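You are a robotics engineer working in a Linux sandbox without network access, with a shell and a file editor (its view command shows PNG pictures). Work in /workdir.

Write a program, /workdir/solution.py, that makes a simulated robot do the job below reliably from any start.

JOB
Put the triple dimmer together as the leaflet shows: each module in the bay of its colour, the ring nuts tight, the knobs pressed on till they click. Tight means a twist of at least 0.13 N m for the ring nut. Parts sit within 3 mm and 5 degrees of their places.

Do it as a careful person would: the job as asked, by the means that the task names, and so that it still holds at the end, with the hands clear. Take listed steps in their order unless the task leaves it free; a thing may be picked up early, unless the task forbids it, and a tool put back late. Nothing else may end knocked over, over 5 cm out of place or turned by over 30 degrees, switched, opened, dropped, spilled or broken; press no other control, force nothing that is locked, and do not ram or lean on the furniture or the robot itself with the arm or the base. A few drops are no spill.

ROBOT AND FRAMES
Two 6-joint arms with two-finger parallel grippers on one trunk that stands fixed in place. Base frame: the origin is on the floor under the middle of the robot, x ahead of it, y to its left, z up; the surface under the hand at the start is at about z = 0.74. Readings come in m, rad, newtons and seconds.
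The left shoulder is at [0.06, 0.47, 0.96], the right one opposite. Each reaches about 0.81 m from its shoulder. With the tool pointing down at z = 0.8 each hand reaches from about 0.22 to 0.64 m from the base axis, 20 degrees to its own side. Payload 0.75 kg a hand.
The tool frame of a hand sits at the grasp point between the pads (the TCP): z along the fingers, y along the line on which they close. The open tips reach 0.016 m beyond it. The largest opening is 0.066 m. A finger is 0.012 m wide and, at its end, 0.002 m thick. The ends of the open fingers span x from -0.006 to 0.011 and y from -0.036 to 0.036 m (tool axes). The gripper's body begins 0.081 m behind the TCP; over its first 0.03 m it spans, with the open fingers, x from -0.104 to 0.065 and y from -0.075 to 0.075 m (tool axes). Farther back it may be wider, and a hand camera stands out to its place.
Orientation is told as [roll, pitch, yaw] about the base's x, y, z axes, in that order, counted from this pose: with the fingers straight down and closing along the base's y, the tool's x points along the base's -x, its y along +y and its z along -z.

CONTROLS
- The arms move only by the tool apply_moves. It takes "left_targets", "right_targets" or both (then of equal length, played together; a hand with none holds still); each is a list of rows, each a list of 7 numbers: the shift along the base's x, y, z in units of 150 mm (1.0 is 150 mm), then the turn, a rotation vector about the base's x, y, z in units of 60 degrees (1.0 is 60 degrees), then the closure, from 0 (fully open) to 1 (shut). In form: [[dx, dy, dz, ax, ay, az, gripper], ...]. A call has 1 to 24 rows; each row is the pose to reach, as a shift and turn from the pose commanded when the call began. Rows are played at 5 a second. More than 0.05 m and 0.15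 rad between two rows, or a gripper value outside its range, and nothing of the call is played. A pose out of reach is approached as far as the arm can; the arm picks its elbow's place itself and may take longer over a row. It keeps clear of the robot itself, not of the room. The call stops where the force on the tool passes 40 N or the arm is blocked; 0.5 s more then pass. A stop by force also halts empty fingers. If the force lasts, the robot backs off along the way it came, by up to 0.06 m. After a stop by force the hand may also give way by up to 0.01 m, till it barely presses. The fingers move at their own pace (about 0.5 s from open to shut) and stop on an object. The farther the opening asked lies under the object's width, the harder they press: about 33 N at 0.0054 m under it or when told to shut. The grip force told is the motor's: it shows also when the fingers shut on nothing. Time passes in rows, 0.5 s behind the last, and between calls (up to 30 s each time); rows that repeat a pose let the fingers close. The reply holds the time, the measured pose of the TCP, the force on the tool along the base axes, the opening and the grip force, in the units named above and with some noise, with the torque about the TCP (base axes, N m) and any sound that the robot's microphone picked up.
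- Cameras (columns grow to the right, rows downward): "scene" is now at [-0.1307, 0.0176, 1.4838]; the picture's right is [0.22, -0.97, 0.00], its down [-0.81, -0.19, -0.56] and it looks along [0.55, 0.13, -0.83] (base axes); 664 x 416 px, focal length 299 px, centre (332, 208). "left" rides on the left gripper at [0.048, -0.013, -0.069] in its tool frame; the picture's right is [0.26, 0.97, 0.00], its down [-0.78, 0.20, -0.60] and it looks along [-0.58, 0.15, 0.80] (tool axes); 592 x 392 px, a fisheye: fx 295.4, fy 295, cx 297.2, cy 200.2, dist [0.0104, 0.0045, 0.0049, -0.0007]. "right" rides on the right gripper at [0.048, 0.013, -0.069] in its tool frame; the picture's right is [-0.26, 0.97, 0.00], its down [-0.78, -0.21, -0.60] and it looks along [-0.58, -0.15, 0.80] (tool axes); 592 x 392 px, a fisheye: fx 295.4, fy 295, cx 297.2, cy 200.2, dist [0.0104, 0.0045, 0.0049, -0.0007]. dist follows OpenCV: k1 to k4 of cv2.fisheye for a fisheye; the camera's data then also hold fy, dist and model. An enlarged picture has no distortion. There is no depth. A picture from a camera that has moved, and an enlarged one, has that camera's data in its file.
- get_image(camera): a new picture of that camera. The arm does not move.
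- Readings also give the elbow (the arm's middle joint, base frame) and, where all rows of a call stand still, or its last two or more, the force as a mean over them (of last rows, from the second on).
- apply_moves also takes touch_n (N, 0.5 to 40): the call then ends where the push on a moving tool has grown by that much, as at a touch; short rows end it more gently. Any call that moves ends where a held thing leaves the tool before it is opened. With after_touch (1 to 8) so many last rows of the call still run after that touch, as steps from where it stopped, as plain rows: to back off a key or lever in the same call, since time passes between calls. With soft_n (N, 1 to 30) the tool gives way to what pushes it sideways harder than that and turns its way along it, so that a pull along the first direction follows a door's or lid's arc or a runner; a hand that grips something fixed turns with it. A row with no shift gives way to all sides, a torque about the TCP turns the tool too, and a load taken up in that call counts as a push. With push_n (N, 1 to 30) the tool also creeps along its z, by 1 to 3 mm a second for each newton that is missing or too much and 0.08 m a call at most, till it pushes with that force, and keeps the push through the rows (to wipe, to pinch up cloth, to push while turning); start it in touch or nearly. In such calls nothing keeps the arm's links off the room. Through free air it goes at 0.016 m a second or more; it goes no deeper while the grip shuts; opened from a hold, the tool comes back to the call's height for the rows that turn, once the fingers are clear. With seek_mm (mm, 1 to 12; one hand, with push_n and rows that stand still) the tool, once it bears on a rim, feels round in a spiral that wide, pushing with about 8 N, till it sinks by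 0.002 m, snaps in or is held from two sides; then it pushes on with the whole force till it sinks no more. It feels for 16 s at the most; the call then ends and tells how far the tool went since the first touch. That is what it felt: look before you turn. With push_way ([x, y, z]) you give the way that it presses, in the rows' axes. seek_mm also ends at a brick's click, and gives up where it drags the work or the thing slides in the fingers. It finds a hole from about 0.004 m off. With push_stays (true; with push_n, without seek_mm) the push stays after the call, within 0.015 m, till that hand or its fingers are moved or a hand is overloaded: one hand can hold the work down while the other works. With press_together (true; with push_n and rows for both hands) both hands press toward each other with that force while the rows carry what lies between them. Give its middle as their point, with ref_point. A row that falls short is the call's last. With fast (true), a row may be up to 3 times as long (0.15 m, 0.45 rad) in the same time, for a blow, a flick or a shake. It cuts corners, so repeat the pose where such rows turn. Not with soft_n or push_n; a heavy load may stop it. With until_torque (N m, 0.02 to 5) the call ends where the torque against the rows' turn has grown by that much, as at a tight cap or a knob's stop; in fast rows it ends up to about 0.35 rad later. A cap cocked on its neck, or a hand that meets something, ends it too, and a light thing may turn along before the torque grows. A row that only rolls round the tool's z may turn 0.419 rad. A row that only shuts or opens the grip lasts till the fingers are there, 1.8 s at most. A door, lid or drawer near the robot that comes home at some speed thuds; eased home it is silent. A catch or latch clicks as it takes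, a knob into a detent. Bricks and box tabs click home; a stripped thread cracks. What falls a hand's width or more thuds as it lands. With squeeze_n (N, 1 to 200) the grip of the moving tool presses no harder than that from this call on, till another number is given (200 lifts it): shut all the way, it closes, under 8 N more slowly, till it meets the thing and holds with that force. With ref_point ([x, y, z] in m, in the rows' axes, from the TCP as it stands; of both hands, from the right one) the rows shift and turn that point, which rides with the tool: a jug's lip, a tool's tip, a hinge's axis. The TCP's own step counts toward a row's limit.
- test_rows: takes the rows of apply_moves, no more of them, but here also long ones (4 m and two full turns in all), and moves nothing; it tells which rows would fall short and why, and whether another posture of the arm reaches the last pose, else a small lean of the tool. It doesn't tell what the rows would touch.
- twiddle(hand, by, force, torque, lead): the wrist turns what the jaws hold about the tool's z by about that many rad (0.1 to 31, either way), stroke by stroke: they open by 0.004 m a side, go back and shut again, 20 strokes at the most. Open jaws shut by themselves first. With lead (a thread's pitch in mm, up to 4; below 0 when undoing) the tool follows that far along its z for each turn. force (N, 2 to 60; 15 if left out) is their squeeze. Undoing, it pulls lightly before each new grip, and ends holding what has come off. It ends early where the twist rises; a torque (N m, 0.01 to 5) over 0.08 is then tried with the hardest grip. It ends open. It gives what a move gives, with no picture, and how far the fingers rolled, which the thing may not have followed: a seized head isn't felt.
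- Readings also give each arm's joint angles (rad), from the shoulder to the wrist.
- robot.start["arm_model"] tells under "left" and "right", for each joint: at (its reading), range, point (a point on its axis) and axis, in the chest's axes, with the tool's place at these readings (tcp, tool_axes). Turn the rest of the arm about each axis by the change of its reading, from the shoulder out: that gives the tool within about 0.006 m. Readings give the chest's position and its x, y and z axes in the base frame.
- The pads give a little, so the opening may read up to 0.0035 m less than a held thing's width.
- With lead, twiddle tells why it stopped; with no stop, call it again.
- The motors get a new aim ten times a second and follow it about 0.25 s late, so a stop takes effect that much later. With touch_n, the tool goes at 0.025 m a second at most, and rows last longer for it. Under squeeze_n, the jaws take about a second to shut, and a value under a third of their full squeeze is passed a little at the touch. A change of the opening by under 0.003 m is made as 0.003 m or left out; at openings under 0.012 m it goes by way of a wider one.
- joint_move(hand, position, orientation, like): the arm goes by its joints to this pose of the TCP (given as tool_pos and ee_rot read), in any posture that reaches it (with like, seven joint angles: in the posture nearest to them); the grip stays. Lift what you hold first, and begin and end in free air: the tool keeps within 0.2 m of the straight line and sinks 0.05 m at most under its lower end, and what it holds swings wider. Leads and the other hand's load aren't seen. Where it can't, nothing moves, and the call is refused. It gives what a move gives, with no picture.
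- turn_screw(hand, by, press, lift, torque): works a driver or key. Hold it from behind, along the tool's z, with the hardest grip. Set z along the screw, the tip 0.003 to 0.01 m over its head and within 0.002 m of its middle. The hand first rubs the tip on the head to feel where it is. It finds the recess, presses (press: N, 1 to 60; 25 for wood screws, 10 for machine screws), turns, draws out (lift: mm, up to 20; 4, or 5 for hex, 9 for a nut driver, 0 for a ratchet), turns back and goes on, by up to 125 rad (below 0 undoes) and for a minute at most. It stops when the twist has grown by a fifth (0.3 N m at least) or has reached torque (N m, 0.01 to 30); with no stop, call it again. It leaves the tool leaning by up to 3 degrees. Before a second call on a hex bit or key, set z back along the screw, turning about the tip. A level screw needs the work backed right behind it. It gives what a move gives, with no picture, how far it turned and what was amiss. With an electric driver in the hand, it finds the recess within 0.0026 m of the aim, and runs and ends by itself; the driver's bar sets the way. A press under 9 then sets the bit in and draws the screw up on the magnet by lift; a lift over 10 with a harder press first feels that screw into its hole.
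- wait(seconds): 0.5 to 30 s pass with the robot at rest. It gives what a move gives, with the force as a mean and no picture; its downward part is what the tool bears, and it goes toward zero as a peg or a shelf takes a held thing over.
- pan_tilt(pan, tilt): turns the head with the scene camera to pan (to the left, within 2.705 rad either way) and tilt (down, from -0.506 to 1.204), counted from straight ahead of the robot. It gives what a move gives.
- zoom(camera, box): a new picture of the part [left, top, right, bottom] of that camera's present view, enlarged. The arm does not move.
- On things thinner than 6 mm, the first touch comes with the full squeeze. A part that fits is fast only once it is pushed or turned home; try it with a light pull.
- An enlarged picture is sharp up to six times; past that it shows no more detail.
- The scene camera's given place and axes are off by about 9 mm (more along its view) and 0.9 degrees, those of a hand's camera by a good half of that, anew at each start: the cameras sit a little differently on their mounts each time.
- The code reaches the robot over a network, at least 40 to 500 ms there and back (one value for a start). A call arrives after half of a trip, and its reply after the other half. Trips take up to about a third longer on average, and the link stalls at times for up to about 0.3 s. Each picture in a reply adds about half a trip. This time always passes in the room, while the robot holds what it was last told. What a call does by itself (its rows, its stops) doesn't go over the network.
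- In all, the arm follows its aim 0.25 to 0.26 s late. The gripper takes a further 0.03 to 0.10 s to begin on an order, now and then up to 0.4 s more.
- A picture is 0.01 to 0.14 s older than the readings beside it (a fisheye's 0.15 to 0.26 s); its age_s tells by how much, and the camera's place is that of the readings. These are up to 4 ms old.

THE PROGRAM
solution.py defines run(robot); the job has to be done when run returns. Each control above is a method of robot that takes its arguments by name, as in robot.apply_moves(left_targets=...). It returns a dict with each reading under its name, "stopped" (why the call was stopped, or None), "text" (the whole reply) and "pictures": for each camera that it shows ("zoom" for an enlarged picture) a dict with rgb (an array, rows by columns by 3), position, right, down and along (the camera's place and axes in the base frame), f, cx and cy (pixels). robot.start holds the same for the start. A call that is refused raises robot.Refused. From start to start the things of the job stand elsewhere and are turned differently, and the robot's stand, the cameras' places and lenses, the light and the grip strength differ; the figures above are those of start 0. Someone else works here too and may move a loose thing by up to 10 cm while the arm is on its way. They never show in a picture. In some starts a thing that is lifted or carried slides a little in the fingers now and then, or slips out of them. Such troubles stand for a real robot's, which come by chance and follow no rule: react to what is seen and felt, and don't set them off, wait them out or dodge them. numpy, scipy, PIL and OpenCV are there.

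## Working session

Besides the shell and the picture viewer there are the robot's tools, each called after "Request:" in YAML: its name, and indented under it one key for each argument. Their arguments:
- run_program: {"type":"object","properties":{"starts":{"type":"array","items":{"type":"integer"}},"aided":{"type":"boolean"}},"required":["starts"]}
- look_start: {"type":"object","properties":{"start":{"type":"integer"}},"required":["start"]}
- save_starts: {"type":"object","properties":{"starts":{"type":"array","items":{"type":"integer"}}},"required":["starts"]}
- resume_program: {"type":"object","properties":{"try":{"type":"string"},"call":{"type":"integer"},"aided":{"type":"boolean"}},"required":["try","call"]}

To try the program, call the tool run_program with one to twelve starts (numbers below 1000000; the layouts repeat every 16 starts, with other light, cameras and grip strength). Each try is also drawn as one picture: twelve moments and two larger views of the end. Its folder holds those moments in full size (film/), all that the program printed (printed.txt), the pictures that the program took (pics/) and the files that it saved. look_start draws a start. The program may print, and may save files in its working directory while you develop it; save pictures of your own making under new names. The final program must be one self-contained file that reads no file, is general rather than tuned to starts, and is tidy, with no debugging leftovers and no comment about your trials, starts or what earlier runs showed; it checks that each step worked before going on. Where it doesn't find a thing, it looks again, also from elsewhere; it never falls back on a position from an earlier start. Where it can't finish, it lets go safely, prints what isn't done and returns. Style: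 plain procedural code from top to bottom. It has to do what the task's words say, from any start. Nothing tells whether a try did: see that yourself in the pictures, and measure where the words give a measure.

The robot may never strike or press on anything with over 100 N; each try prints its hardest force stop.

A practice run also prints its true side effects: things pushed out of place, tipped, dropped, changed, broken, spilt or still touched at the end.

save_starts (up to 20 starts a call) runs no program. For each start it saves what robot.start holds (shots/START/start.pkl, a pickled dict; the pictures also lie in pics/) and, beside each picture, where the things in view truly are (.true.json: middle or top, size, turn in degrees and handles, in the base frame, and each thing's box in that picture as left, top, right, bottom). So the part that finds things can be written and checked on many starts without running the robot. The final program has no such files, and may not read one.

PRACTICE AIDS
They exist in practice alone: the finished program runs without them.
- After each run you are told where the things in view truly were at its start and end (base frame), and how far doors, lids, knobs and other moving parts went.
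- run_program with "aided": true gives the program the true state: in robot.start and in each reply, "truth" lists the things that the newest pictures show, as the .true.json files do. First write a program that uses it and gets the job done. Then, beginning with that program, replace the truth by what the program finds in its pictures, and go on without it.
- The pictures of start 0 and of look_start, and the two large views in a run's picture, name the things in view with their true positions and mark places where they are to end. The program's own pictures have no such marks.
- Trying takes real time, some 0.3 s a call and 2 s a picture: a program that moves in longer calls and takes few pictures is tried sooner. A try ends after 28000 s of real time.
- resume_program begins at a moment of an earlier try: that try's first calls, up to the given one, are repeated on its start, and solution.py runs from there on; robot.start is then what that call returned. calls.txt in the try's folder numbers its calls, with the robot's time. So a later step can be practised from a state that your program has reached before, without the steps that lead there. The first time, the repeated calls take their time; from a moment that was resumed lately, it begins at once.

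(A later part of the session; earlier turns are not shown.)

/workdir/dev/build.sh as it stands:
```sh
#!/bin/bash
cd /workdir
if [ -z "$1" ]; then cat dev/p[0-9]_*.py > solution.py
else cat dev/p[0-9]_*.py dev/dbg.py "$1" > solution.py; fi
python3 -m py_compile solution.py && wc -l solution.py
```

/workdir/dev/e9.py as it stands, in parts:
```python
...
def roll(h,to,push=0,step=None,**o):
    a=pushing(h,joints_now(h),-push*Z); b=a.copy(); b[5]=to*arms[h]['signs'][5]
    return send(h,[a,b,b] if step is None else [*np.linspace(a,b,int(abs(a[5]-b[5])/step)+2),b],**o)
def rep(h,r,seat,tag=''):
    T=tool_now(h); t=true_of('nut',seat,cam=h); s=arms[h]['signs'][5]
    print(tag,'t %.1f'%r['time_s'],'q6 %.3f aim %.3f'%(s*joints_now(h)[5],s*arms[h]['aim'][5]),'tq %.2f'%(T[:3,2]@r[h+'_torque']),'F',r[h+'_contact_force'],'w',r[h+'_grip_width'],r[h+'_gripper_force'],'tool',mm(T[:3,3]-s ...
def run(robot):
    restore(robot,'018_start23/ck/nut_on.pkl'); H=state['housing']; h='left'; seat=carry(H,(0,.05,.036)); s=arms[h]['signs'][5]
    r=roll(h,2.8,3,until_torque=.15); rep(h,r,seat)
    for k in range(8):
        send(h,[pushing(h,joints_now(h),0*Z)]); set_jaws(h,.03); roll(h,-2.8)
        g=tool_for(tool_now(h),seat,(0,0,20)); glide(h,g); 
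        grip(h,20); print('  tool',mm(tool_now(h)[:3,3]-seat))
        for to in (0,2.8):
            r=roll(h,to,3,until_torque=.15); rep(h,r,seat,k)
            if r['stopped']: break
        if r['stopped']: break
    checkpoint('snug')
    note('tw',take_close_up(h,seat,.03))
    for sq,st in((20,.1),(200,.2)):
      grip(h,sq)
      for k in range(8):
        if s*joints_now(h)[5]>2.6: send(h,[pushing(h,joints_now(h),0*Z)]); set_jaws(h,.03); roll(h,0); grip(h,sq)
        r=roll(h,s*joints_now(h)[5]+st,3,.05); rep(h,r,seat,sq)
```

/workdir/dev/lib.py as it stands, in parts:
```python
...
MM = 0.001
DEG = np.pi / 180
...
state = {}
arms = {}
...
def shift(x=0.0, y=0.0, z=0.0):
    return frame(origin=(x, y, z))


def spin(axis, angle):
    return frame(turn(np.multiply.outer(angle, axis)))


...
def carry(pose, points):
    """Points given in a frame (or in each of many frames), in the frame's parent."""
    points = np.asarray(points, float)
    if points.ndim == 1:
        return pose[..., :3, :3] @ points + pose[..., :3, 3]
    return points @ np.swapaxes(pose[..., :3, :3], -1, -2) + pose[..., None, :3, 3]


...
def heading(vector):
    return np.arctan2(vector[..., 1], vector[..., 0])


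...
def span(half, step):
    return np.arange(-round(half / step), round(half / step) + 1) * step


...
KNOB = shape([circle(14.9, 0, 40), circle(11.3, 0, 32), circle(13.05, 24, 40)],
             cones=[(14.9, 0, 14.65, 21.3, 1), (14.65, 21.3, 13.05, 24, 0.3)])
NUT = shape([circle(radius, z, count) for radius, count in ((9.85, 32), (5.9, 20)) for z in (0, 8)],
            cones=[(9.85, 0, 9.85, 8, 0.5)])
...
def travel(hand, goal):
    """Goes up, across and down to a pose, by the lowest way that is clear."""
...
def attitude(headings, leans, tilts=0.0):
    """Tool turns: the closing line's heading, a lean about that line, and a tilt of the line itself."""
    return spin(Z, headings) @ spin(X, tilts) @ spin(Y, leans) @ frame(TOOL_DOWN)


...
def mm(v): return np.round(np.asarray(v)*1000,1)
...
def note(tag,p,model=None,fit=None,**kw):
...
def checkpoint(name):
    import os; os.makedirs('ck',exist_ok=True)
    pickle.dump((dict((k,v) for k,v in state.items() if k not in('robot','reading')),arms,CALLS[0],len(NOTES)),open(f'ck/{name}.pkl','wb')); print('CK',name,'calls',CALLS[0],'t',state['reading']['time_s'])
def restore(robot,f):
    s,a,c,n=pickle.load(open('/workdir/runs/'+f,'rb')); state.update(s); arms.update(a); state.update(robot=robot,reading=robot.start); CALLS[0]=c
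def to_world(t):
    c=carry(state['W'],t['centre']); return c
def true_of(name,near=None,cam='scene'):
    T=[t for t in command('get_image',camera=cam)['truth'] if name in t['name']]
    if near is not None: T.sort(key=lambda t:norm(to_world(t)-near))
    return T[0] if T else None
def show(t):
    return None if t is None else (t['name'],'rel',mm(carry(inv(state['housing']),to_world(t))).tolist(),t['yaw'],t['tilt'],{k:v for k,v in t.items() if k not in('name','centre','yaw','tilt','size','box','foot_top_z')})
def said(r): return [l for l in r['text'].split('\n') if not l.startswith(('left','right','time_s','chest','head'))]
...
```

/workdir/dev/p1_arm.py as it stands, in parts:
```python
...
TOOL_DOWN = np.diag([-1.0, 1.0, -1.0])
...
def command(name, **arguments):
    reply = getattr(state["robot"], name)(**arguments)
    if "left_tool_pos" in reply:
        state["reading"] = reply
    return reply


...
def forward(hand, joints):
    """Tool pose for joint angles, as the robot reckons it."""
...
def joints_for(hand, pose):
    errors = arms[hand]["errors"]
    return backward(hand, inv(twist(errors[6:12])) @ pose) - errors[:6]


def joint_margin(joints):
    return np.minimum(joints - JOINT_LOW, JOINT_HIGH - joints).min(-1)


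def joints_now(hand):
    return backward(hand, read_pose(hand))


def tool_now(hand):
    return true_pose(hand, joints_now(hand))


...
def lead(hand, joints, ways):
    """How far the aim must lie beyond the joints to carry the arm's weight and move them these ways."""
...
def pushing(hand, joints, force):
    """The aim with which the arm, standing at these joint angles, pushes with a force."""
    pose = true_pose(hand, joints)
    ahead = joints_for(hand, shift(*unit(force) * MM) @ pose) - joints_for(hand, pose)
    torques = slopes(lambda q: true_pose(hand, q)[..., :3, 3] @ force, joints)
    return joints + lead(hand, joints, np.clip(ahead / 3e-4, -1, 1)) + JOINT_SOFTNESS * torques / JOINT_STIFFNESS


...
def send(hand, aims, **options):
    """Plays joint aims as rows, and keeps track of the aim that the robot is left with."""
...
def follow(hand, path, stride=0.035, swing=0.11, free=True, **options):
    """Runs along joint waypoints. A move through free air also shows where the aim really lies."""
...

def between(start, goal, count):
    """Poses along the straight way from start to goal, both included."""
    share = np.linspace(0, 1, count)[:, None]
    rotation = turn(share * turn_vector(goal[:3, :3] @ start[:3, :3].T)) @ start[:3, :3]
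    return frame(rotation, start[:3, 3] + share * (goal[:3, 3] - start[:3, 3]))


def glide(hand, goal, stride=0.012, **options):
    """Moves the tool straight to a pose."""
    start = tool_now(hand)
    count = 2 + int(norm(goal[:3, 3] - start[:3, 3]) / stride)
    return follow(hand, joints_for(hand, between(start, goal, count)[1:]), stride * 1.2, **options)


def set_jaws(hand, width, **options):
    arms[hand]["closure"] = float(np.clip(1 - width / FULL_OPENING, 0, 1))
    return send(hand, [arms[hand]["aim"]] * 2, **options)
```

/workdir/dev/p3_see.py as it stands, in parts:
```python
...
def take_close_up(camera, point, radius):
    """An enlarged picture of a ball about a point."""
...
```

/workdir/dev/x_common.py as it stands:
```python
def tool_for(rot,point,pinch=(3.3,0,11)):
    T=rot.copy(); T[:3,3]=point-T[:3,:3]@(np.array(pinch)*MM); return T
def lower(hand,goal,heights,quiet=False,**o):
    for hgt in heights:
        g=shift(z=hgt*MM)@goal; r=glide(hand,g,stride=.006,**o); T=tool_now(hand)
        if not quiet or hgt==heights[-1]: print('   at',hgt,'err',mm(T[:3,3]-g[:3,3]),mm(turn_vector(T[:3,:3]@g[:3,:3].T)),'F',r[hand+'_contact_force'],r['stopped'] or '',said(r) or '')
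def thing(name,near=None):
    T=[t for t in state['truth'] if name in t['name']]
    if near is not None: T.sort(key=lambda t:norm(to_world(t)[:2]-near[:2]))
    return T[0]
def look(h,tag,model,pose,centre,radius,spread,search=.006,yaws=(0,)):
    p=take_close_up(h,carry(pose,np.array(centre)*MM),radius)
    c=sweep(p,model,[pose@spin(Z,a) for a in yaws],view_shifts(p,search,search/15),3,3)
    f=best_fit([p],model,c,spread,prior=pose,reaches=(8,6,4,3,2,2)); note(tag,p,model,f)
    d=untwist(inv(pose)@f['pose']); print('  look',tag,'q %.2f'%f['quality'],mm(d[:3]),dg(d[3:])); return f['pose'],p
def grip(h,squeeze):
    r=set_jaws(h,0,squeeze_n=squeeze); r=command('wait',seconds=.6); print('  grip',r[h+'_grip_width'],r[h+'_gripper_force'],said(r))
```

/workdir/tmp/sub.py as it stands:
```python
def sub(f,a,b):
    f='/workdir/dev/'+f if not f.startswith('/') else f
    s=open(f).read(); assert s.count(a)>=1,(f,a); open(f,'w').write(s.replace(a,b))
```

Request:
resume_program:
  try: "018_start23"
  call: 248
  aided: true

```text
start 23: the program ran to its end; ended at 646 s after 77 calls; force stops 0; side effects: dim plate is still touched; dim nut2 is still touched; picture: runs/021_start23/film.png
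truly, at the start (base frame, m): blue dimmer module middle [0.505, 0.029, 0.778], turned 65.0 degrees; red dimmer module middle [0.421, 0.091, 0.778], turned -102.0 degrees; green dimmer module middle [0.313, 0.129, 0.778], turned 48.0 degrees; insulating shield middle [0.395, -0.255, 0.762], turned -90.0 degrees; brass face plate middle [0.495, -0.255, 0.762], turned -90.0 degrees; ring nut middle [0.367, 0.253, 0.756], turned -164.0 degrees; ring nut middle [0.327, 0.216, 0.756], turned 160.0 degrees; ring nut middle [0.487, 0.075, 0.756], turned 109.0 degrees; brass knob middle [0.508, 0.196, 0.764], turned 75.0 degrees; brass knob middle [0.517, -0.05, 0.764], turned -58.0 degrees; brass knob middle [0.56, 0.09, 0.764], turned -82.0 degrees; dimmer housing middle [0.43, -0.03, 0.767], turned -90.0 degrees; dimmer board middle [0.44, -0.03, 0.75], turned -90.0 degrees; grey t-shirt middle [0.402, 0.498, 0.781], its own corners (two of the hem, then the upper outer ends) [[0.534, 0.497, 0.743], [0.387, 0.474, 0.742], [0.499, 0.603, 0.741], [0.487, 0.432, 0.741]], the middle of its top edge [0.273, 0.523, 0.747], 13% lying open; leaflet middle [0.743, 0.073, 0.873], turned -79.0 degrees
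truly, at the end (base frame, m): blue dimmer module middle [0.431, 0.02, 0.782], turned 90.0 degrees; red dimmer module middle [0.43, -0.03, 0.782], turned -90.0 degrees; green dimmer module middle [0.429, -0.08, 0.782], turned -90.0 degrees; insulating shield middle [0.43, -0.029, 0.783], turned -91.0 degrees; brass face plate middle [0.43, -0.029, 0.786], turned -91.0 degrees; ring nut middle [0.367, 0.253, 0.756], turned -164.0 degrees; ring nut middle [0.327, 0.216, 0.756], turned 160.0 degrees; ring nut middle [0.431, 0.02, 0.794], turned 158.0 degrees; brass knob middle [0.508, 0.196, 0.764], turned 75.0 degrees; brass knob middle [0.517, -0.05, 0.764], turned -58.0 degrees; brass knob middle [0.56, 0.09, 0.764], turned -82.0 degrees; dimmer housing middle [0.43, -0.03, 0.767], turned -90.0 degrees; dimmer board middle [0.44, -0.03, 0.75], turned -90.0 degrees; leaflet middle [0.743, 0.073, 0.873], turned -79.0 degrees
50.0, 43.0], 45.0, 0) 
  grip 0.0186 17.3 []
  tool [ 0.3 -0.4 17.8]
3 t 594.1 q6 -0.542 aim -0.542 tq 0.03 F [5.8, -7.9, 5.9] w 0.0186 17.6 tool [ 1.3 -0.7 17. ] nut ([-0.0, 51.0, 42.0], -87.0, 0) ['stopped in row 9 (left hand): the torque grew by the amount asked; the commanded pose is now the measured one']
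CK snug calls 288 t 594.1
  grip 0.0183 19.2 []
20 t 600.3 q6 -0.471 aim -0.454 tq -0.02 F [-5.2, 6.9, 9.2] w 0.0183 19.8 tool [ 1.4 -0.5 17.1] nut ([-0.0, 51.0, 42.0], -91.0, 0) 
20 t 602.9 q6 -0.395 aim -0.371 tq -0.04 F [-4.6, 6.2, 9.1] w 0.0183 19.6 tool [ 1.8 -0.6 17.1] nut ([-0.0, 51.0, 42.0], -96.0, 0) 
20 t 605.5 q6 -0.321 aim -0.295 tq -0.04 F [-5.0, 6.5, 10.3] w 0.0183 19.4 tool [ 1.8 -0.4 17. ] nut ([-0.0, 51.0, 42.0], -100.0, 0) 
20 t 608.0 q6 -0.240 aim -0.221 tq -0.03 F [-6.0, 6.9, 9.9] w 0.0183 19.5 tool [ 1.8 -0.5 17. ] nut ([-0.0, 51.0, 42.0], -105.0, 0) 
20 t 610.5 q6 -0.165 aim -0.140 tq -0.11 F [3.8, -5.6, 14.6] w 0.0183 19.6 tool [ 1.8 -0.5 16.9] nut ([-0.0, 51.0, 42.0], -109.0, 0) 
20 t 613.0 q6 -0.084 aim -0.065 tq -0.06 F [-0.4, 0.4, 10.0] w 0.0183 19.2 tool [ 1.8 -0.7 17. ] nut ([-0.0, 51.0, 42.0], -114.0, 0) 
20 t 615.6 q6 -0.004 aim 0.016 tq -0.05 F [-0.4, 0.6, 11.0] w 0.0183 19.1 tool [ 1.8 -0.8 17. ] nut ([-0.0, 51.0, 42.0], -118.0, 0) 
20 t 618.2 q6 0.069 aim 0.096 tq -0.06 F [-5.7, 7.5, 10.6] w 0.0183 19.5 tool [ 1.8 -0.9 16.9] nut ([-0.0, 51.0, 42.0], -122.0, 0) 
  grip 0.0183 32.5 []
200 t 624.0 q6 0.252 aim 0.277 tq -0.08 F [3.4, -3.4, 12.4] w 0.0183 33.2 tool [ 1.8 -1.4 17.1] nut ([-0.0, 50.0, 42.0], -133.0, 0) 
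200 t 627.1 q6 0.428 aim 0.452 tq -0.10 F [2.4, -3.5, 13.0] w 0.0183 33.0 tool [ 1.8 -1.6 17.1] nut ([1.0, 50.0, 42.0], -143.0, 0) 
200 t 630.0 q6 0.597 aim 0.628 tq -0.10 F [2.2, -2.8, 13.6] w 0.0183 33.1 tool [ 1.6 -1.9 17. ] nut ([1.0, 50.0, 42.0], -153.0, 0) 
200 t 633.0 q6 0.774 aim 0.797 tq -0.09 F [1.5, -2.3, 11.4] w 0.0183 32.8 tool [ 1.4 -2.  17.1] nut ([1.0, 50.0, 42.0], -163.0, 0) 
200 t 636.0 q6 0.945 aim 0.974 tq -0.13 F [4.9, -7.4, 13.4] w 0.0183 33.2 tool [ 1.  -2.  17.3] nut ([1.0, 50.0, 42.0], -173.0, 0) 
200 t 639.0 q6 1.114 aim 1.145 tq -0.13 F [0.3, -1.0, 13.6] w 0.0183 33.1 tool [ 0.8 -2.1 17.3] nut ([1.0, 50.0, 42.0], 177.0, 0) 
200 t 641.9 q6 1.281 aim 1.314 tq -0.10 F [-1.6, 0.3, 12.8] w 0.0183 33.0 tool [ 0.7 -2.1 17.3] nut ([1.0, 50.0, 42.0], 167.0, 0) 
200 t 644.9 q6 1.446 aim 1.481 tq -0.13 F [3.3, -4.3, 14.9] w 0.0183 33.1 tool [ 0.5 -2.1 17.2] nut ([1.0, 50.0, 42.0], 158.0, 0)
```

```bash
cd /workdir; head -28 runs/021_start23/printed.txt | cut -c1-330
```

```text
 t 521.4 q6 2.793 aim 2.800 tq 0.02 F [-5.5, 7.5, 8.0] w 0.0186 12.7 tool [ 0.8 -1.1 23. ] nut ([1.0, 49.0, 45.0], -64.0, 0) 
  grip 0.0186 17.7 []
  tool [-0.1  0.5 20. ]
0 t 537.2 q6 -0.004 aim 0.000 tq -0.03 F [2.1, -2.6, 8.7] w 0.0186 17.9 tool [ 0.8 -1.1 18.9] nut ([-1.0, 51.0, 45.0], 134.0, 0) 
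0 t 540.7 q6 2.793 aim 2.800 tq -0.04 F [-1.0, 1.7, 8.2] w 0.0186 17.7 tool [-0.1 -0.4 18.3] nut ([-0.0, 50.0, 44.0], -26.0, 0) 
  grip 0.0186 17.7 []
  tool [ 0.2 -1.  20.7]
1 t 556.4 q6 -0.006 aim 0.000 tq -0.04 F [4.8, -3.8, 8.7] w 0.0183 19.3 tool [ 0.5 -0.5 18. ] nut ([-1.0, 50.0, 44.0], 169.0, 0) 
1 t 559.7 q6 2.795 aim 2.800 tq -0.05 F [-2.0, 2.9, 6.6] w 0.0183 18.9 tool [ 0.8 -0.2 17.2] nut ([-0.0, 51.0, 44.0], 9.0, 0) 
  grip 0.0186 17.9 []
  tool [ 0.1  0.  20.5]
2 t 575.5 q6 -0.005 aim 0.000 tq -0.02 F [5.8, -6.8, 8.7] w 0.0186 17.1 tool [ 0.6 -0.9 18.7] nut ([-1.0, 51.0, 43.0], -154.0, 0) 
2 t 579.3 q6 2.794 aim 2.800 tq -0.03 F [-2.4, 2.9, 9.7] w 0.0186 18.1 tool [ 0.  -0.2 17. ] nut ([-0.0, 50.0, 43.0], 45.0, 0) 
  grip 0.0186 17.3 []
  tool [ 0.3 -0.4 17.8]
3 t 594.1 q6 -0.542 aim -0.542 tq 0.03 F [5.8, -7.9, 5.9] w 0.0186 17.6 tool [ 1.3 -0.7 17. ] nut ([-0.0, 51.0, 42.0], -87.0, 0) ['stopped in row 9 (left hand): the torque grew by the amount asked; the commanded pose is now the measured one']
CK snug calls 288 t 594.1
  grip 0.0183 19.2 []
20 t 600.3 q6 -0.471 aim -0.454 tq -0.02 F [-5.2, 6.9, 9.2] w 0.0183 19.8 tool [ 1.4 -0.5 17.1] nut ([-0.0, 51.0, 42.0], -91.0, 0) 
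20 t 602.9 q6 -0.395 aim -0.371 tq -0.04 F [-4.6, 6.2, 9.1] w 0.0183 19.6 tool [ 1.8 -0.6 17.1] nut ([-0.0, 51.0, 42.0], -96.0, 0) 
20 t 605.5 q6 -0.321 aim -0.295 tq -0.04 F [-5.0, 6.5, 10.3] w 0.0183 19.4 tool [ 1.8 -0.4 17. ] nut ([-0.0, 51.0, 42.0], -100.0, 0) 
20 t 608.0 q6 -0.240 aim -0.221 tq -0.03 F [-6.0, 6.9, 9.9] w 0.0183 19.5 tool [ 1.8 -0.5 17. ] nut ([-0.0, 51.0, 42.0], -105.0, 0) 
20 t 610.5 q6 -0.165 aim -0.140 tq -0.11 F [3.8, -5.6, 14.6] w 0.0183 19.6 tool [ 1.8 -0.5 16.9] nut ([-0.0, 51.0, 42.0], -109.0, 0) 
20 t 613.0 q6 -0.084 aim -0.065 tq -0.06 F [-0.4, 0.4, 10.0] w 0.0183 19.2 tool [ 1.8 -0.7 17. ] nut ([-0.0, 51.0, 42.0], -114.0, 0) 
20 t 615.6 q6 -0.004 aim 0.016 tq -0.05 F [-0.4, 0.6, 11.0] w 0.0183 19.1 tool [ 1.8 -0.8 17. ] nut ([-0.0, 51.0, 42.0], -118.0, 0) 
20 t 618.2 q6 0.069 aim 0.096 tq -0.06 F [-5.7, 7.5, 10.6] w 0.0183 19.5 tool [ 1.8 -0.9 16.9] nut ([-0.0, 51.0, 42.0], -122.0, 0) 
  grip 0.0183 32.5 []
200 t 624.0 q6 0.252 aim 0.277 tq -0.08 F [3.4, -3.4, 12.4] w 0.0183 33.2 tool [ 1.8 -1.4 17.1] nut ([-0.0, 50.0, 42.0], -133.0, 0) 
```

```bash
cd /workdir; python3 - <<'EOF'
s=open('dev/e9.py').read()
s=s[:s.index('def run')]+'''def run(robot):
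    restore(robot,'021_start23/ck/snug.pkl'); H=state['housing']; h='left'; seat=carry(H,(0,.05,.036)); s=arms[h]['signs'][5]
    def regrip(sq):
        send(h,[pushing(h,joints_now(h),0*Z)]); set_jaws(h,.03); glide(h,shift(z=.008)@tool_now(h)); roll(h,-2.8)
        g=tool_for(tool_now(h),seat,(0,0,21)); glide(h,g); 
        grip(h,sq); print('  tool',mm(tool_now(h)[:3,3]-seat))
    for k in range(5):
        regrip(20)
        for to in (-1.4,0,1.4,2.8):
            r=roll(h,to,0,until_torque=.15); rep(h,r,seat,k)
            if r['stopped']: break
        if r['stopped']: break
    checkpoint('snug')
    note('tw',take_close_up(h,seat,.03))
    for sq,st in((20,.05),(200,.15)):
      regrip(sq)
      for k in range(7):
        r=roll(h,s*arms[h]['aim'][5]+st,0,.05); rep(h,r,seat,sq)
'''
open('dev/e9.py','w').write(s)
EOF
dev/build.sh dev/e9.py
```

```text
826 solution.py
```

Request:
resume_program:
  try: "021_start23"
  call: 288
  aided: true

```text
start 23: the program ran to its end; ended at 730 s after 88 calls; force stops 0; side effects: none; picture: runs/022_start23/film.png
truly, at the start (base frame, m): blue dimmer module middle [0.505, 0.029, 0.778], turned 65.0 degrees; red dimmer module middle [0.421, 0.091, 0.778], turned -102.0 degrees; green dimmer module middle [0.313, 0.129, 0.778], turned 48.0 degrees; insulating shield middle [0.395, -0.255, 0.762], turned -90.0 degrees; brass face plate middle [0.495, -0.255, 0.762], turned -90.0 degrees; ring nut middle [0.367, 0.253, 0.756], turned -164.0 degrees; ring nut middle [0.327, 0.216, 0.756], turned 160.0 degrees; ring nut middle [0.487, 0.075, 0.756], turned 109.0 degrees; brass knob middle [0.508, 0.196, 0.764], turned 75.0 degrees; brass knob middle [0.517, -0.05, 0.764], turned -58.0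 degrees; brass knob middle [0.56, 0.09, 0.764], turned -82.0 degrees; dimmer housing middle [0.43, -0.03, 0.767], turned -90.0 degrees; dimmer board middle [0.44, -0.03, 0.75], turned -90.0 degrees; grey t-shirt middle [0.402, 0.498, 0.781], its own corners (two of the hem, then the upper outer ends) [[0.534, 0.497, 0.743], [0.387, 0.474, 0.742], [0.499, 0.603, 0.741], [0.487, 0.432, 0.741]], the middle of its top edge [0.273, 0.523, 0.747], 13% lying open; leaflet middle [0.743, 0.073, 0.873], turned -79.0 degrees
truly, at the end (base frame, m): red dimmer module middle [0.43, -0.028, 0.782], turned -90.0 degrees; green dimmer module middle [0.43, -0.079, 0.782], turned -90.0 degrees; insulating shield middle [0.431, -0.028, 0.783], turned -90.0 degrees; brass face plate middle [0.431, -0.028, 0.786], turned -90.0 degrees; ring nut middle [0.366, 0.254, 0.756], turned -164.0 degrees; ring nut middle [0.326, 0.217, 0.756], turned 160.0 degrees; ring nut middle [0.43, 0.022, 0.792], turned 89.0 degrees; brass knob middle [0.507, 0.197, 0.764], turned 75.0 degrees; brass knob middle [0.516, -0.049, 0.764], turned -58.0 degrees; brass knob middle [0.559, 0.091, 0.764], turned -82.0 degrees; dimmer housing middle [0.43, -0.029, 0.767], turned -90.0 degrees; dimmer board middle [0.439, -0.029, 0.75], turned -90.0 degrees; leaflet middle [0.743, 0.073, 0.873], turned -79.0 degrees
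 0.3] w 0.0183 17.5 tool [-0.2  0.6 20.9] nut ([-0.0, 51.0, 40.0], -154.0, 0) 
2 t 664.3 q6 1.387 aim 1.400 tq -0.03 F [7.0, -8.7, 3.0] w 0.0183 17.2 tool [ 0.6  0.7 20.6] nut ([-0.0, 51.0, 40.0], 126.0, 0) 
2 t 668.6 q6 2.805 aim 2.805 tq -0.03 F [-1.9, 3.1, -0.4] w 0.0 26.1 tool [ 8.9  3.4 26.5] nut ([-104.0, 247.0, 4.0], 160.0, 0) ['stopped in row 6 (left hand): the held thing left the tool; the commanded pose is now the measured one']
CK snug calls 333 t 668.6
  grip 0.0048 19.5 []
  tool [-1.3  1.1 25.6]
20 t 685.8 q6 -2.776 aim -2.771 tq -0.02 F [-0.8, 4.6, 0.2] w 0.0048 19.7 tool [-1.8  1.2 25.6] nut ([-2.0, 50.0, 40.0], 89.0, 0) 
20 t 688.2 q6 -2.736 aim -2.721 tq -0.09 F [2.1, -0.8, 1.3] w 0.0048 21.0 tool [-1.8  0.9 25.5] nut ([-2.0, 50.0, 40.0], 89.0, 0) 
20 t 690.5 q6 -2.683 aim -2.671 tq -0.03 F [-6.1, 8.6, -0.5] w 0.0048 21.3 tool [-2.5  0.8 26.2] nut ([-2.0, 50.0, 41.0], 89.0, 1) 
20 t 692.9 q6 -2.635 aim -2.621 tq -0.04 F [5.8, -5.1, 2.9] w 0.0051 20.9 tool [-2.3  0.8 25.6] nut ([-2.0, 50.0, 40.0], 89.0, 0) 
20 t 695.2 q6 -2.584 aim -2.571 tq -0.04 F [-3.7, 5.8, 0.7] w 0.0048 20.3 tool [-2.4  0.8 26.3] nut ([-2.0, 50.0, 41.0], 89.0, 1) 
20 t 697.5 q6 -2.530 aim -2.521 tq -0.08 F [2.8, -1.9, 2.7] w 0.0048 20.4 tool [-2.4  0.7 26.6] nut ([-2.0, 50.0, 41.0], 89.0, 2) 
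20 t 699.9 q6 -2.485 aim -2.471 tq -0.07 F [-2.8, 5.8, -0.2] w 0.0048 20.4 tool [-2.9  0.7 26.6] nut ([-2.0, 50.0, 41.0], 89.0, 3) 
  grip 0.0036 33.1 []
  tool [-0.  -3.7 25.5]
200 t 712.9 q6 -2.635 aim -2.627 tq 0.01 F [1.8, -2.5, 0.6] w 0.0036 33.1 tool [-0.5 -4.1 25.7] nut ([-2.0, 52.0, 40.0], 89.0, 0) 
200 t 715.8 q6 -2.482 aim -2.477 tq -0.01 F [1.3, -3.8, 0.3] w 0.003 32.8 tool [-1.6 -4.5 25.7] nut ([-2.0, 52.0, 40.0], 89.0, 0) 
200 t 718.6 q6 -2.335 aim -2.327 tq 0.01 F [-2.9, 2.5, -1.4] w 0.003 33.2 tool [-2.1 -4.7 25.6] nut ([-2.0, 52.0, 40.0], 89.0, 0) 
200 t 721.3 q6 -2.185 aim -2.177 tq -0.04 F [1.6, -3.0, 3.0] w 0.003 33.0 tool [-2.2 -5.1 25.5] nut ([-1.0, 52.0, 40.0], 89.0, 0) 
200 t 724.0 q6 -2.032 aim -2.027 tq -0.06 F [-3.8, 1.6, 0.9] w 0.0024 33.1 tool [-2.7 -5.5 25.1] nut ([-0.0, 51.0, 40.0], 89.0, 0) 
200 t 726.6 q6 -1.946 aim -1.946 tq 0.00 F [-2.8, 3.2, -0.2] w 0.0 25.9 tool [-3.3 -7.2 25.4] nut ([-0.0, 52.0, 40.0], 89.0, 0) ['stopped in row 4 (left hand): the held thing left the tool; the commanded pose is now the measured one']
200 t 729.1 q6 -1.798 aim -1.796 tq -0.01 F [-1.5, 1.4, 0.3] w 0.0 25.7 tool [-3.6 -7.6 26. ] nut ([-0.0, 52.0, 40.0], 89.0, 0)
```

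```bash
cd /workdir; head -n -16 runs/022_start23/printed.txt | cut -c1-330
```

```text
  grip 0.0192 18.0 []
  tool [-0.1  1.  17.2]
0 t 608.8 q6 -1.412 aim -1.400 tq -0.00 F [-0.2, 2.6, -3.1] w 0.0192 17.4 tool [ 2.2  1.9 20.1] nut ([-1.0, 51.0, 45.0], -168.0, 0) 
0 t 611.5 q6 -0.013 aim 0.000 tq -0.04 F [4.1, -5.6, -0.6] w 0.0192 17.8 tool [ 1.8 -0.9 25.8] nut ([-1.0, 52.0, 49.0], 113.0, 1) 
0 t 614.3 q6 1.384 aim 1.400 tq -0.03 F [4.7, -7.5, -0.7] w 0.0192 18.0 tool [-0.9 -3.3 25.7] nut ([-0.0, 50.0, 49.0], 33.0, 3) 
0 t 617.1 q6 2.788 aim 2.800 tq -0.01 F [1.2, -1.8, -2.7] w 0.0192 17.4 tool [-1.1 -1.1 23.4] nut ([1.0, 49.0, 46.0], -48.0, 2) 
  grip 0.0189 17.6 []
  tool [ 1.3 -2.9 24. ]
1 t 633.0 q6 -1.419 aim -1.400 tq -0.06 F [3.9, -6.7, 2.4] w 0.0189 17.3 tool [-0.2 -2.  23.8] nut ([1.0, 50.0, 41.0], -127.0, 0) 
1 t 636.3 q6 -0.016 aim 0.000 tq -0.05 F [2.0, -1.8, 0.5] w 0.0183 18.7 tool [-0.2 -0.1 22.2] nut ([1.0, 49.0, 41.0], 165.0, 1) 
1 t 639.9 q6 1.394 aim 1.400 tq -0.01 F [-0.6, 1.1, -2.3] w 0.0183 18.6 tool [ 0.5  1.5 21.7] nut ([-1.0, 51.0, 41.0], 85.0, 0) 
1 t 643.0 q6 2.795 aim 2.800 tq -0.06 F [1.4, -2.4, -1.4] w 0.0183 18.2 tool [-0.5  1.2 24.1] nut ([-2.0, 52.0, 42.0], 8.0, 4) 
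  grip 0.0183 18.1 []
  tool [-0.1 -0.3 21.1]
2 t 658.9 q6 -1.409 aim -1.400 tq -0.05 F [-2.8, 3.7, -1.9] w 0.0183 17.5 tool [-0.3 -0.2 23.3] nut ([-0.0, 51.0, 42.0], -74.0, 1) 
2 t 661.6 q6 -0.016 aim 0.000 tq -0.03 F [8.4, -10.7, 0.3] w 0.0183 17.5 tool [-0.2  0.6 20.9] nut ([-0.0, 51.0, 40.0], -154.0, 0) 
2 t 664.3 q6 1.387 aim 1.400 tq -0.03 F [7.0, -8.7, 3.0] w 0.0183 17.2 tool [ 0.6  0.7 20.6] nut ([-0.0, 51.0, 40.0], 126.0, 0) 
2 t 668.6 q6 2.805 aim 2.805 tq -0.03 F [-1.9, 3.1, -0.4] w 0.0 26.1 tool [ 8.9  3.4 26.5] nut ([-104.0, 247.0, 4.0], 160.0, 0) ['stopped in row 6 (left hand): the held thing left the tool; the commanded pose is now the measured one']
CK snug calls 333 t 668.6
  grip 0.0048 19.5 []
  tool [-1.3  1.1 25.6]
```

```bash
cd /workdir
python3 - <<'EOF'
import sys; sys.path.insert(0,'tmp')
from sub import sub
sub('p1_arm.py','''def between(''','''def anchor(hand):
    """Sets the aim anew by the joints, where it is no longer known. The hand must be in free air."""
    joints = joints_now(hand)
    aim = joints + lead(hand, joints, 0)
    pose = forward(hand, aim)
    like = np.array(state["reading"][hand + "_joint angles"])
    command("joint_move", hand=hand, position=pose[:3, 3].tolist(), like=like.tolist(),
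            orientation=Rotation.from_matrix(pose[:3, :3] @ TOOL_DOWN).as_euler("xyz").tolist())
    arms[hand]["aim"] = aim


def between(''')
s=open('dev/e9.py').read()
s=s[:s.index('def run')]+'''def swivel(h,seat,angle,swing=.14,**o):
    T=tool_now(h); n=int(abs(angle)/swing)+2
    return follow(h,joints_for(h,shift(*seat)@spin(-Z,np.linspace(0,angle,n)[1:])@shift(*-seat)@T),swing=.143,free=False,**o)
def run(robot):
    restore(robot,'022_start23/ck/snug.pkl'); H=state['housing']; h='left'; seat=carry(H,(0,.05,.036)); s=arms[h]['signs'][5]
    set_jaws(h,.034); glide(h,shift(z=.04)@tool_now(h),free=False); t0=state['reading']['time_s']; q=joints_now(h); anchor(h); print('anchor',state['reading']['time_s']-t0,mm(joints_now(h)-q))
    up=lambda:tool_for(attitude(heading(tool_now(h)[:3,1])-np.pi/2,0),seat,(2,0,50))
    for dz,neutral in((-.01,0),(.01,0),(-.01,1),(.01,1)):
        glide(h,shift(z=-dz)@up()); glide(h,up()); print('drift',dz,neutral,mm(tool_now(h)[:3,3]-seat))
        a=pushing(h,joints_now(h),0*Z) if neutral else arms[h]['aim'].copy()
        for to in(0,-2.8,0,2.8):
            a[5]=s*to; send(h,[a.copy()]*2); print('    ',mm(tool_now(h)[:3,3]-seat),end='')
        print()
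    roll(h,0); glide(h,up())
    f,_=look(h,'nut',NUT,shift(*seat),(0,0,4),.025,[.003]*3+[.01,.01,.001],.004); seat=f[:3,3].copy(); seat[2]=.788
    g=tool_for(up(),seat,(2.5,0,19.5)); lower(h,g,(15,5,0),True)
    checkpoint('anchored')
    for sq,st,n in((20,-.04,8),(20,.04,14),(200,.06,10)):
      grip(h,sq)
      for k in range(n):
        a=pushing(h,joints_now(h),0*Z) if k==0 else a
        a[5]+=s*st; r=send(h,[a.copy()]*3); rep(h,r,seat,sq)
'''
open('dev/e9.py','w').write(s)
EOF
dev/build.sh dev/e9.py
```

```text
841 solution.py
```

Request:
resume_program:
  try: "022_start23"
  call: 333
  aided: true

```text
start 23: the program ran to its end; ended at 821 s after 103 calls; force stops 0; side effects: dim nut2 is still touched; picture: runs/023_start23/film.png
truly, at the start (base frame, m): blue dimmer module middle [0.505, 0.029, 0.778], turned 65.0 degrees; red dimmer module middle [0.421, 0.091, 0.778], turned -102.0 degrees; green dimmer module middle [0.313, 0.129, 0.778], turned 48.0 degrees; insulating shield middle [0.395, -0.255, 0.762], turned -90.0 degrees; brass face plate middle [0.495, -0.255, 0.762], turned -90.0 degrees; ring nut middle [0.367, 0.253, 0.756], turned -164.0 degrees; ring nut middle [0.327, 0.216, 0.756], turned 160.0 degrees; ring nut middle [0.487, 0.075, 0.756], turned 109.0 degrees; brass knob middle [0.508, 0.196, 0.764], turned 75.0 degrees; brass knob middle [0.517, -0.05, 0.764], turned -58.0 degrees; brass knob middle [0.56, 0.09, 0.764], turned -82.0 degrees; dimmer housing middle [0.43, -0.03, 0.767], turned -90.0 degrees; dimmer board middle [0.44, -0.03, 0.75], turned -90.0 degrees; grey t-shirt middle [0.402, 0.498, 0.781], its own corners (two of the hem, then the upper outer ends) [[0.534, 0.497, 0.743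], [0.387, 0.474, 0.742], [0.499, 0.603, 0.741], [0.487, 0.432, 0.741]], the middle of its top edge [0.273, 0.523, 0.747], 13% lying open; leaflet middle [0.743, 0.073, 0.873], turned -79.0 degrees
truly, at the end (base frame, m): blue dimmer module middle [0.43, 0.021, 0.784], turned 89.0 degrees; red dimmer module middle [0.429, -0.029, 0.782], turned -91.0 degrees; green dimmer module middle [0.428, -0.079, 0.782], turned -90.0 degrees; insulating shield middle [0.429, -0.029, 0.784], turned -91.0 degrees; brass face plate middle [0.429, -0.029, 0.787], turned -91.0 degrees; ring nut middle [0.366, 0.254, 0.756], turned -164.0 degrees; ring nut middle [0.326, 0.217, 0.756], turned 160.0 degrees; ring nut middle [0.43, 0.021, 0.793], turned 73.0 degrees; brass knob middle [0.507, 0.197, 0.764], turned 75.0 degrees; brass knob middle [0.516, -0.049, 0.764], turned -58.0 degrees; brass knob middle [0.559, 0.091, 0.764], turned -82.0 degrees; dimmer housing middle [0.429, -0.029, 0.767], turned -90.0 degrees; dimmer board middle [0.439, -0.029, 0.75], turned -90.0 degrees; leaflet middle [0.743, 0.073, 0.873], turned -79.0 degrees
78.9 q6 -0.072 aim -0.065 tq -0.12 F [2.8, -4.1, -2.5] w 0.0183 18.1 tool [ 2.5 -0.7 20.3] nut ([-1.0, 51.0, 40.0], 100.0, 0) 
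20 t 781.0 q6 -0.040 aim -0.025 tq -0.07 F [3.4, -3.5, -2.5] w 0.0183 17.6 tool [ 2.5 -0.6 20.3] nut ([-1.0, 51.0, 40.0], 99.0, 0) 
20 t 783.2 q6 0.003 aim 0.015 tq -0.13 F [-2.2, 3.6, -3.7] w 0.0183 17.5 tool [ 2.5 -0.6 20.3] nut ([-1.0, 51.0, 40.0], 97.0, 0) 
20 t 785.3 q6 0.047 aim 0.055 tq -0.12 F [-2.0, 1.5, -3.9] w 0.0183 17.3 tool [ 2.5 -0.6 20.5] nut ([-1.0, 51.0, 40.0], 95.0, 0) 
20 t 787.4 q6 0.082 aim 0.095 tq -0.11 F [-1.9, 1.6, -2.4] w 0.0183 18.2 tool [ 2.6 -0.6 20.6] nut ([-1.0, 51.0, 40.0], 93.0, 0) 
20 t 789.6 q6 0.125 aim 0.135 tq -0.07 F [-5.1, 5.3, -3.3] w 0.0186 17.7 tool [ 2.6 -0.6 22. ] nut ([-1.0, 51.0, 42.0], 91.0, 1) 
20 t 791.8 q6 0.159 aim 0.175 tq -0.14 F [-4.5, 6.0, -2.6] w 0.0186 17.4 tool [ 2.9 -0.8 22.5] nut ([-0.0, 51.0, 42.0], 90.0, 1) 
20 t 793.9 q6 0.197 aim 0.215 tq -0.14 F [2.3, -2.0, -0.6] w 0.0186 18.1 tool [ 3.4 -1.  22.5] nut ([-0.0, 51.0, 42.0], 88.0, 1) 
20 t 796.1 q6 0.235 aim 0.255 tq -0.19 F [4.0, -4.3, -0.4] w 0.0186 18.3 tool [ 3.4 -1.  22.3] nut ([-0.0, 51.0, 42.0], 86.0, 1) 
  grip 0.0183 33.3 []
200 t 801.1 q6 0.284 aim 0.306 tq -0.19 F [-2.7, 3.6, -4.2] w 0.0183 33.1 tool [ 3.  -1.1 22.9] nut ([-0.0, 51.0, 42.0], 83.0, 1) 
200 t 803.2 q6 0.344 aim 0.366 tq -0.24 F [5.7, -6.9, -0.7] w 0.0183 32.9 tool [ 3.2 -1.  22.2] nut ([-0.0, 51.0, 42.0], 80.0, 1) 
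200 t 805.4 q6 0.397 aim 0.426 tq -0.26 F [-5.1, 4.8, -3.3] w 0.0183 33.1 tool [ 3.  -1.  22.4] nut ([-0.0, 51.0, 42.0], 77.0, 1) 
200 t 807.5 q6 0.452 aim 0.486 tq -0.30 F [6.0, -6.8, 0.0] w 0.0183 33.5 tool [ 3.1 -1.2 21.7] nut ([-0.0, 51.0, 41.0], 75.0, 1) 
200 t 809.7 q6 0.518 aim 0.546 tq -0.24 F [-4.2, 4.7, -4.1] w 0.0186 33.0 tool [ 2.8 -0.8 21.8] nut ([-0.0, 51.0, 42.0], 74.0, 1) 
200 t 811.8 q6 0.584 aim 0.606 tq -0.23 F [-2.5, 0.7, -2.4] w 0.0186 32.8 tool [ 2.9 -0.7 22.1] nut ([-0.0, 51.0, 42.0], 73.0, 1) 
200 t 813.9 q6 0.644 aim 0.666 tq -0.19 F [-0.5, 0.2, -2.5] w 0.0189 32.8 tool [ 2.9 -0.9 22.1] nut ([-0.0, 51.0, 42.0], 73.0, 1) 
200 t 816.1 q6 0.712 aim 0.726 tq -0.14 F [0.8, -0.5, -2.9] w 0.0189 33.1 tool [ 2.8 -1.1 22. ] nut ([-0.0, 51.0, 42.0], 73.0, 1) 
200 t 818.2 q6 0.775 aim 0.786 tq -0.11 F [-4.7, 5.9, -3.4] w 0.0189 33.4 tool [ 2.7 -1.2 21.9] nut ([-0.0, 51.0, 41.0], 73.0, 1) 
200 t 820.4 q6 0.838 aim 0.846 tq -0.06 F [-1.4, 1.5, -2.7] w 0.0186 33.0 tool [ 2.6 -1.1 21.5] nut ([-0.0, 51.0, 41.0], 73.0, 0)
```

```bash
cd /workdir; head -n -17 runs/023_start23/printed.txt | cut -c1-330
```

```text
anchor 1.1999999999999318 [-0.5 -2.2  0.5  0.9 -1.9 -0.6]
drift -0.01 0 [-0.3  2.1 48.3]
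     [-1.   3.8 45.1]     [-1.5  3.2 44. ]     [-1.3  3.5 43.9]     [-1.4  3.6 42.7]
drift 0.01 0 [-2.   1.3 49.3]
     [-0.3  0.3 56.6]     [ 0.3 -0.  56.8]     [ 1.3  0.2 57.5]     [ 1.   0.3 59.8]
drift -0.01 1 [ 0.3 -0.3 51.6]
     [ 0.4  0.1 52. ]     [ 1.  -1.2 51.6]     [-0.1  0.5 51.1]     [ 0.8 -0.7 51.5]
drift 0.01 1 [-1.3  0.3 52.3]
     [-1.2  0.3 48.6]     [-0.7 -0.4 54.4]     [-1.2  0.5 51.9]     [-1.4  0.7 51.5]
  look nut q 0.64 [-2.1 -0.4  1.3] [-0.1 -0.  -0. ]
   at 0 err [ 0.4 -0.6  1. ] [-4.2  3.  -0.7] F [1.5, -1.3, 2.2]  
CK anchored calls 366 t 742.8
  grip 0.0186 18.4 []
20 t 747.9 q6 -0.015 aim -0.033 tq 0.12 F [-6.6, 8.6, -1.6] w 0.0186 18.4 tool [ 2.9 -1.8 22.2] nut ([-1.0, 50.0, 42.0], 90.0, 1) 
20 t 750.0 q6 -0.058 aim -0.073 tq 0.13 F [2.0, -1.5, -0.7] w 0.0186 18.9 tool [ 3.  -2.4 22.3] nut ([-1.0, 50.0, 42.0], 93.0, 1) 
20 t 752.2 q6 -0.098 aim -0.113 tq 0.08 F [-2.0, 2.4, -1.9] w 0.0186 18.8 tool [ 3.  -2.3 22.1] nut ([-1.0, 50.0, 42.0], 95.0, 1) 
20 t 754.3 q6 -0.141 aim -0.153 tq 0.08 F [4.2, -5.4, -0.8] w 0.0186 18.6 tool [ 2.7 -2.  21.5] nut ([-1.0, 50.0, 41.0], 97.0, 1) 
20 t 756.4 q6 -0.177 aim -0.193 tq 0.10 F [0.2, 0.4, -0.4] w 0.0186 18.7 tool [ 2.8 -1.9 21.3] nut ([-2.0, 50.0, 41.0], 99.0, 1) 
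20 t 758.7 q6 -0.220 aim -0.233 tq 0.11 F [-0.6, 1.9, -1.2] w 0.0186 18.5 tool [ 2.8 -1.8 21.2] nut ([-2.0, 50.0, 41.0], 102.0, 1) 
20 t 760.9 q6 -0.261 aim -0.273 tq 0.10 F [0.6, 0.1, -1.1] w 0.0186 18.4 tool [ 2.9 -1.7 21.2] nut ([-2.0, 50.0, 41.0], 104.0, 1) 
20 t 763.0 q6 -0.303 aim -0.313 tq 0.06 F [-0.7, 1.9, -2.8] w 0.0186 18.6 tool [ 2.9 -1.6 21.2] nut ([-2.0, 50.0, 41.0], 107.0, 1) 
  grip 0.0186 18.9 []
20 t 768.1 q6 -0.262 aim -0.265 tq 0.04 F [4.1, -5.9, -2.2] w 0.0186 18.0 tool [ 2.9 -1.5 21.1] nut ([-2.0, 50.0, 41.0], 107.0, 0) 
20 t 770.3 q6 -0.228 aim -0.225 tq -0.02 F [8.4, -9.5, -0.1] w 0.0186 18.0 tool [ 2.7 -0.9 20.2] nut ([-2.0, 51.0, 40.0], 107.0, 0) 
20 t 772.4 q6 -0.191 aim -0.185 tq -0.05 F [3.0, -3.0, -2.6] w 0.0183 18.0 tool [ 2.7 -0.9 20.2] nut ([-1.0, 51.0, 40.0], 106.0, 0) 
20 t 774.6 q6 -0.156 aim -0.145 tq -0.09 F [2.7, -5.2, -2.9] w 0.0183 17.6 tool [ 2.6 -0.8 20.2] nut ([-1.0, 51.0, 40.0], 104.0, 0) 
20 t 776.7 q6 -0.117 aim -0.105 tq -0.11 F [2.6, -2.7, -2.3] w 0.0183 16.7 tool [ 2.6 -0.8 20.2] nut ([-1.0, 51.0, 40.0], 103.0, 0) 
20 t 778.9 q6 -0.072 aim -0.065 tq -0.12 F [2.8, -4.1, -2.5] w 0.0183 18.1 tool [ 2.5 -0.7 20.3] nut ([-1.0, 51.0, 40.0], 100.0, 0) 
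20 t 781.0 q6 -0.040 aim -0.025 tq -0.07 F [3.4, -3.5, -2.5] w 0.0183 17.6 tool [ 2.5 -0.6 20.3] nut ([-1.0, 51.0, 40.0], 99.0, 0) 
20 t 783.2 q6 0.003 aim 0.015 tq -0.13 F [-2.2, 3.6, -3.7] w 0.0183 17.5 tool [ 2.5 -0.6 20.3] nut ([-1.0, 51.0, 40.0], 97.0, 0) 
```

```bash
cd /workdir
python3 - <<'EOF'
s=open('/workdir/dev/e9.py').read()
s=s[:s.index('def run')]+'''def relax(h): return send(h,[pushing(h,joints_now(h),0*Z)])
def run(robot):
    restore(robot,'023_start23/ck/anchored.pkl'); H=state['housing']; h='left'; s=arms[h]['signs'][5]
    seat=carry(tool_now(h),(.0025,0,.0195)); seat[2]=.788
    relax(h); grip(h,200)
    r=swivel(h,seat,-1.0); rep(h,r,seat,'undo')
    r=swivel(h,seat,2.0,until_torque=.15); rep(h,r,seat,'until')
    r=command('wait',seconds=.5); rep(h,r,seat,'wait')
    for k in range(3):
        r=swivel(h,seat,.6); rep(h,r,seat,'crank')
    set_jaws(h,.034); glide(h,shift(z=.04)@tool_now(h),free=False); anchor(h)
    t=thing('knob',carry(H,(.087,-.02,0))); t=thing('knob',carry(H,(.078,.226,0))); c=to_world(t); pose=shift(c[0],c[1],.752)
    best=None
    for az in span(np.pi,10*DEG):
        for az2 in span(np.pi,10*DEG):
            g=tool_for(attitude(az,0),carry(pose,(0,0,0)),(3,0,24)); g2=tool_for(attitude(az2,0),seat,(3,0,24))
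            j1,j2=joints_for(h,g),joints_for(h,g2)
            m=min(joint_margin(j1),joint_margin(j2))-.01*abs(j2[5])-.01*abs(j1[5])
            if best is None or m>best[0]: best=(m,g,g2,j1,j2)
    m,g,g2,j1,j2=best; print(m,j1,j2); G=inv(pose)@g
    set_jaws(h,.05); travel(h,shift(z=.04)@pose@G)
    pose,_=look(h,'before',KNOB,pose,(0,0,12),.035,[.004,.004,.0005,.01,.01,.001])
    pose=shift(pose[0,3],pose[1,3],.752)
    lower(h,pose@G,(22,8,0),True); relax(h); grip(h,200); inhand=inv(tool_now(h))@pose
    lower(h,pose@G,(30,),True)
    now,p=look(h,'held',KNOB,tool_now(h)@inhand,(0,0,12),.03,[.003]*3+[.1,.1,.001],.003); inhand=inv(p['tool'])@now
    travel(h,shift(z=.07)@pose@G); travel(h,shift(z=.04)@g2)
    now,p=look(h,'held2',KNOB,tool_now(h)@inhand,(0,0,12),.03,[.003]*3+[.1,.1,.001],.003); inhand=inv(p['tool'])@now
    print('inhand',mm(inhand[:3,3]),inhand[:3,2])
    g=tool_for(g2,seat,inhand[:3,3]/MM)
    lower(h,g,(30,24)); lower(h,g,(18,14,10),free=False); checkpoint('knob_on')
    for f in(2,5,8,12,16,20,25,30):
        a=pushing(h,joints_now(h),-f*Z); r=send(h,[a]*4); t=true_of('knob',seat,cam=h)
        print(f,'F',r[h+'_contact_force'],mm(tool_now(h)[:3,3]-g[:3,3]),t and show(t),said(r))
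    relax(h); set_jaws(h,.05); glide(h,shift(z=.04)@tool_now(h),free=False); print(show(true_of('knob',seat,cam=h))); note('after',take_close_up(h,seat,.04))
'''
open('/workdir/dev/e9.py','w').write(s)
EOF
dev/build.sh dev/e9.py
```

```text
857 solution.py
```

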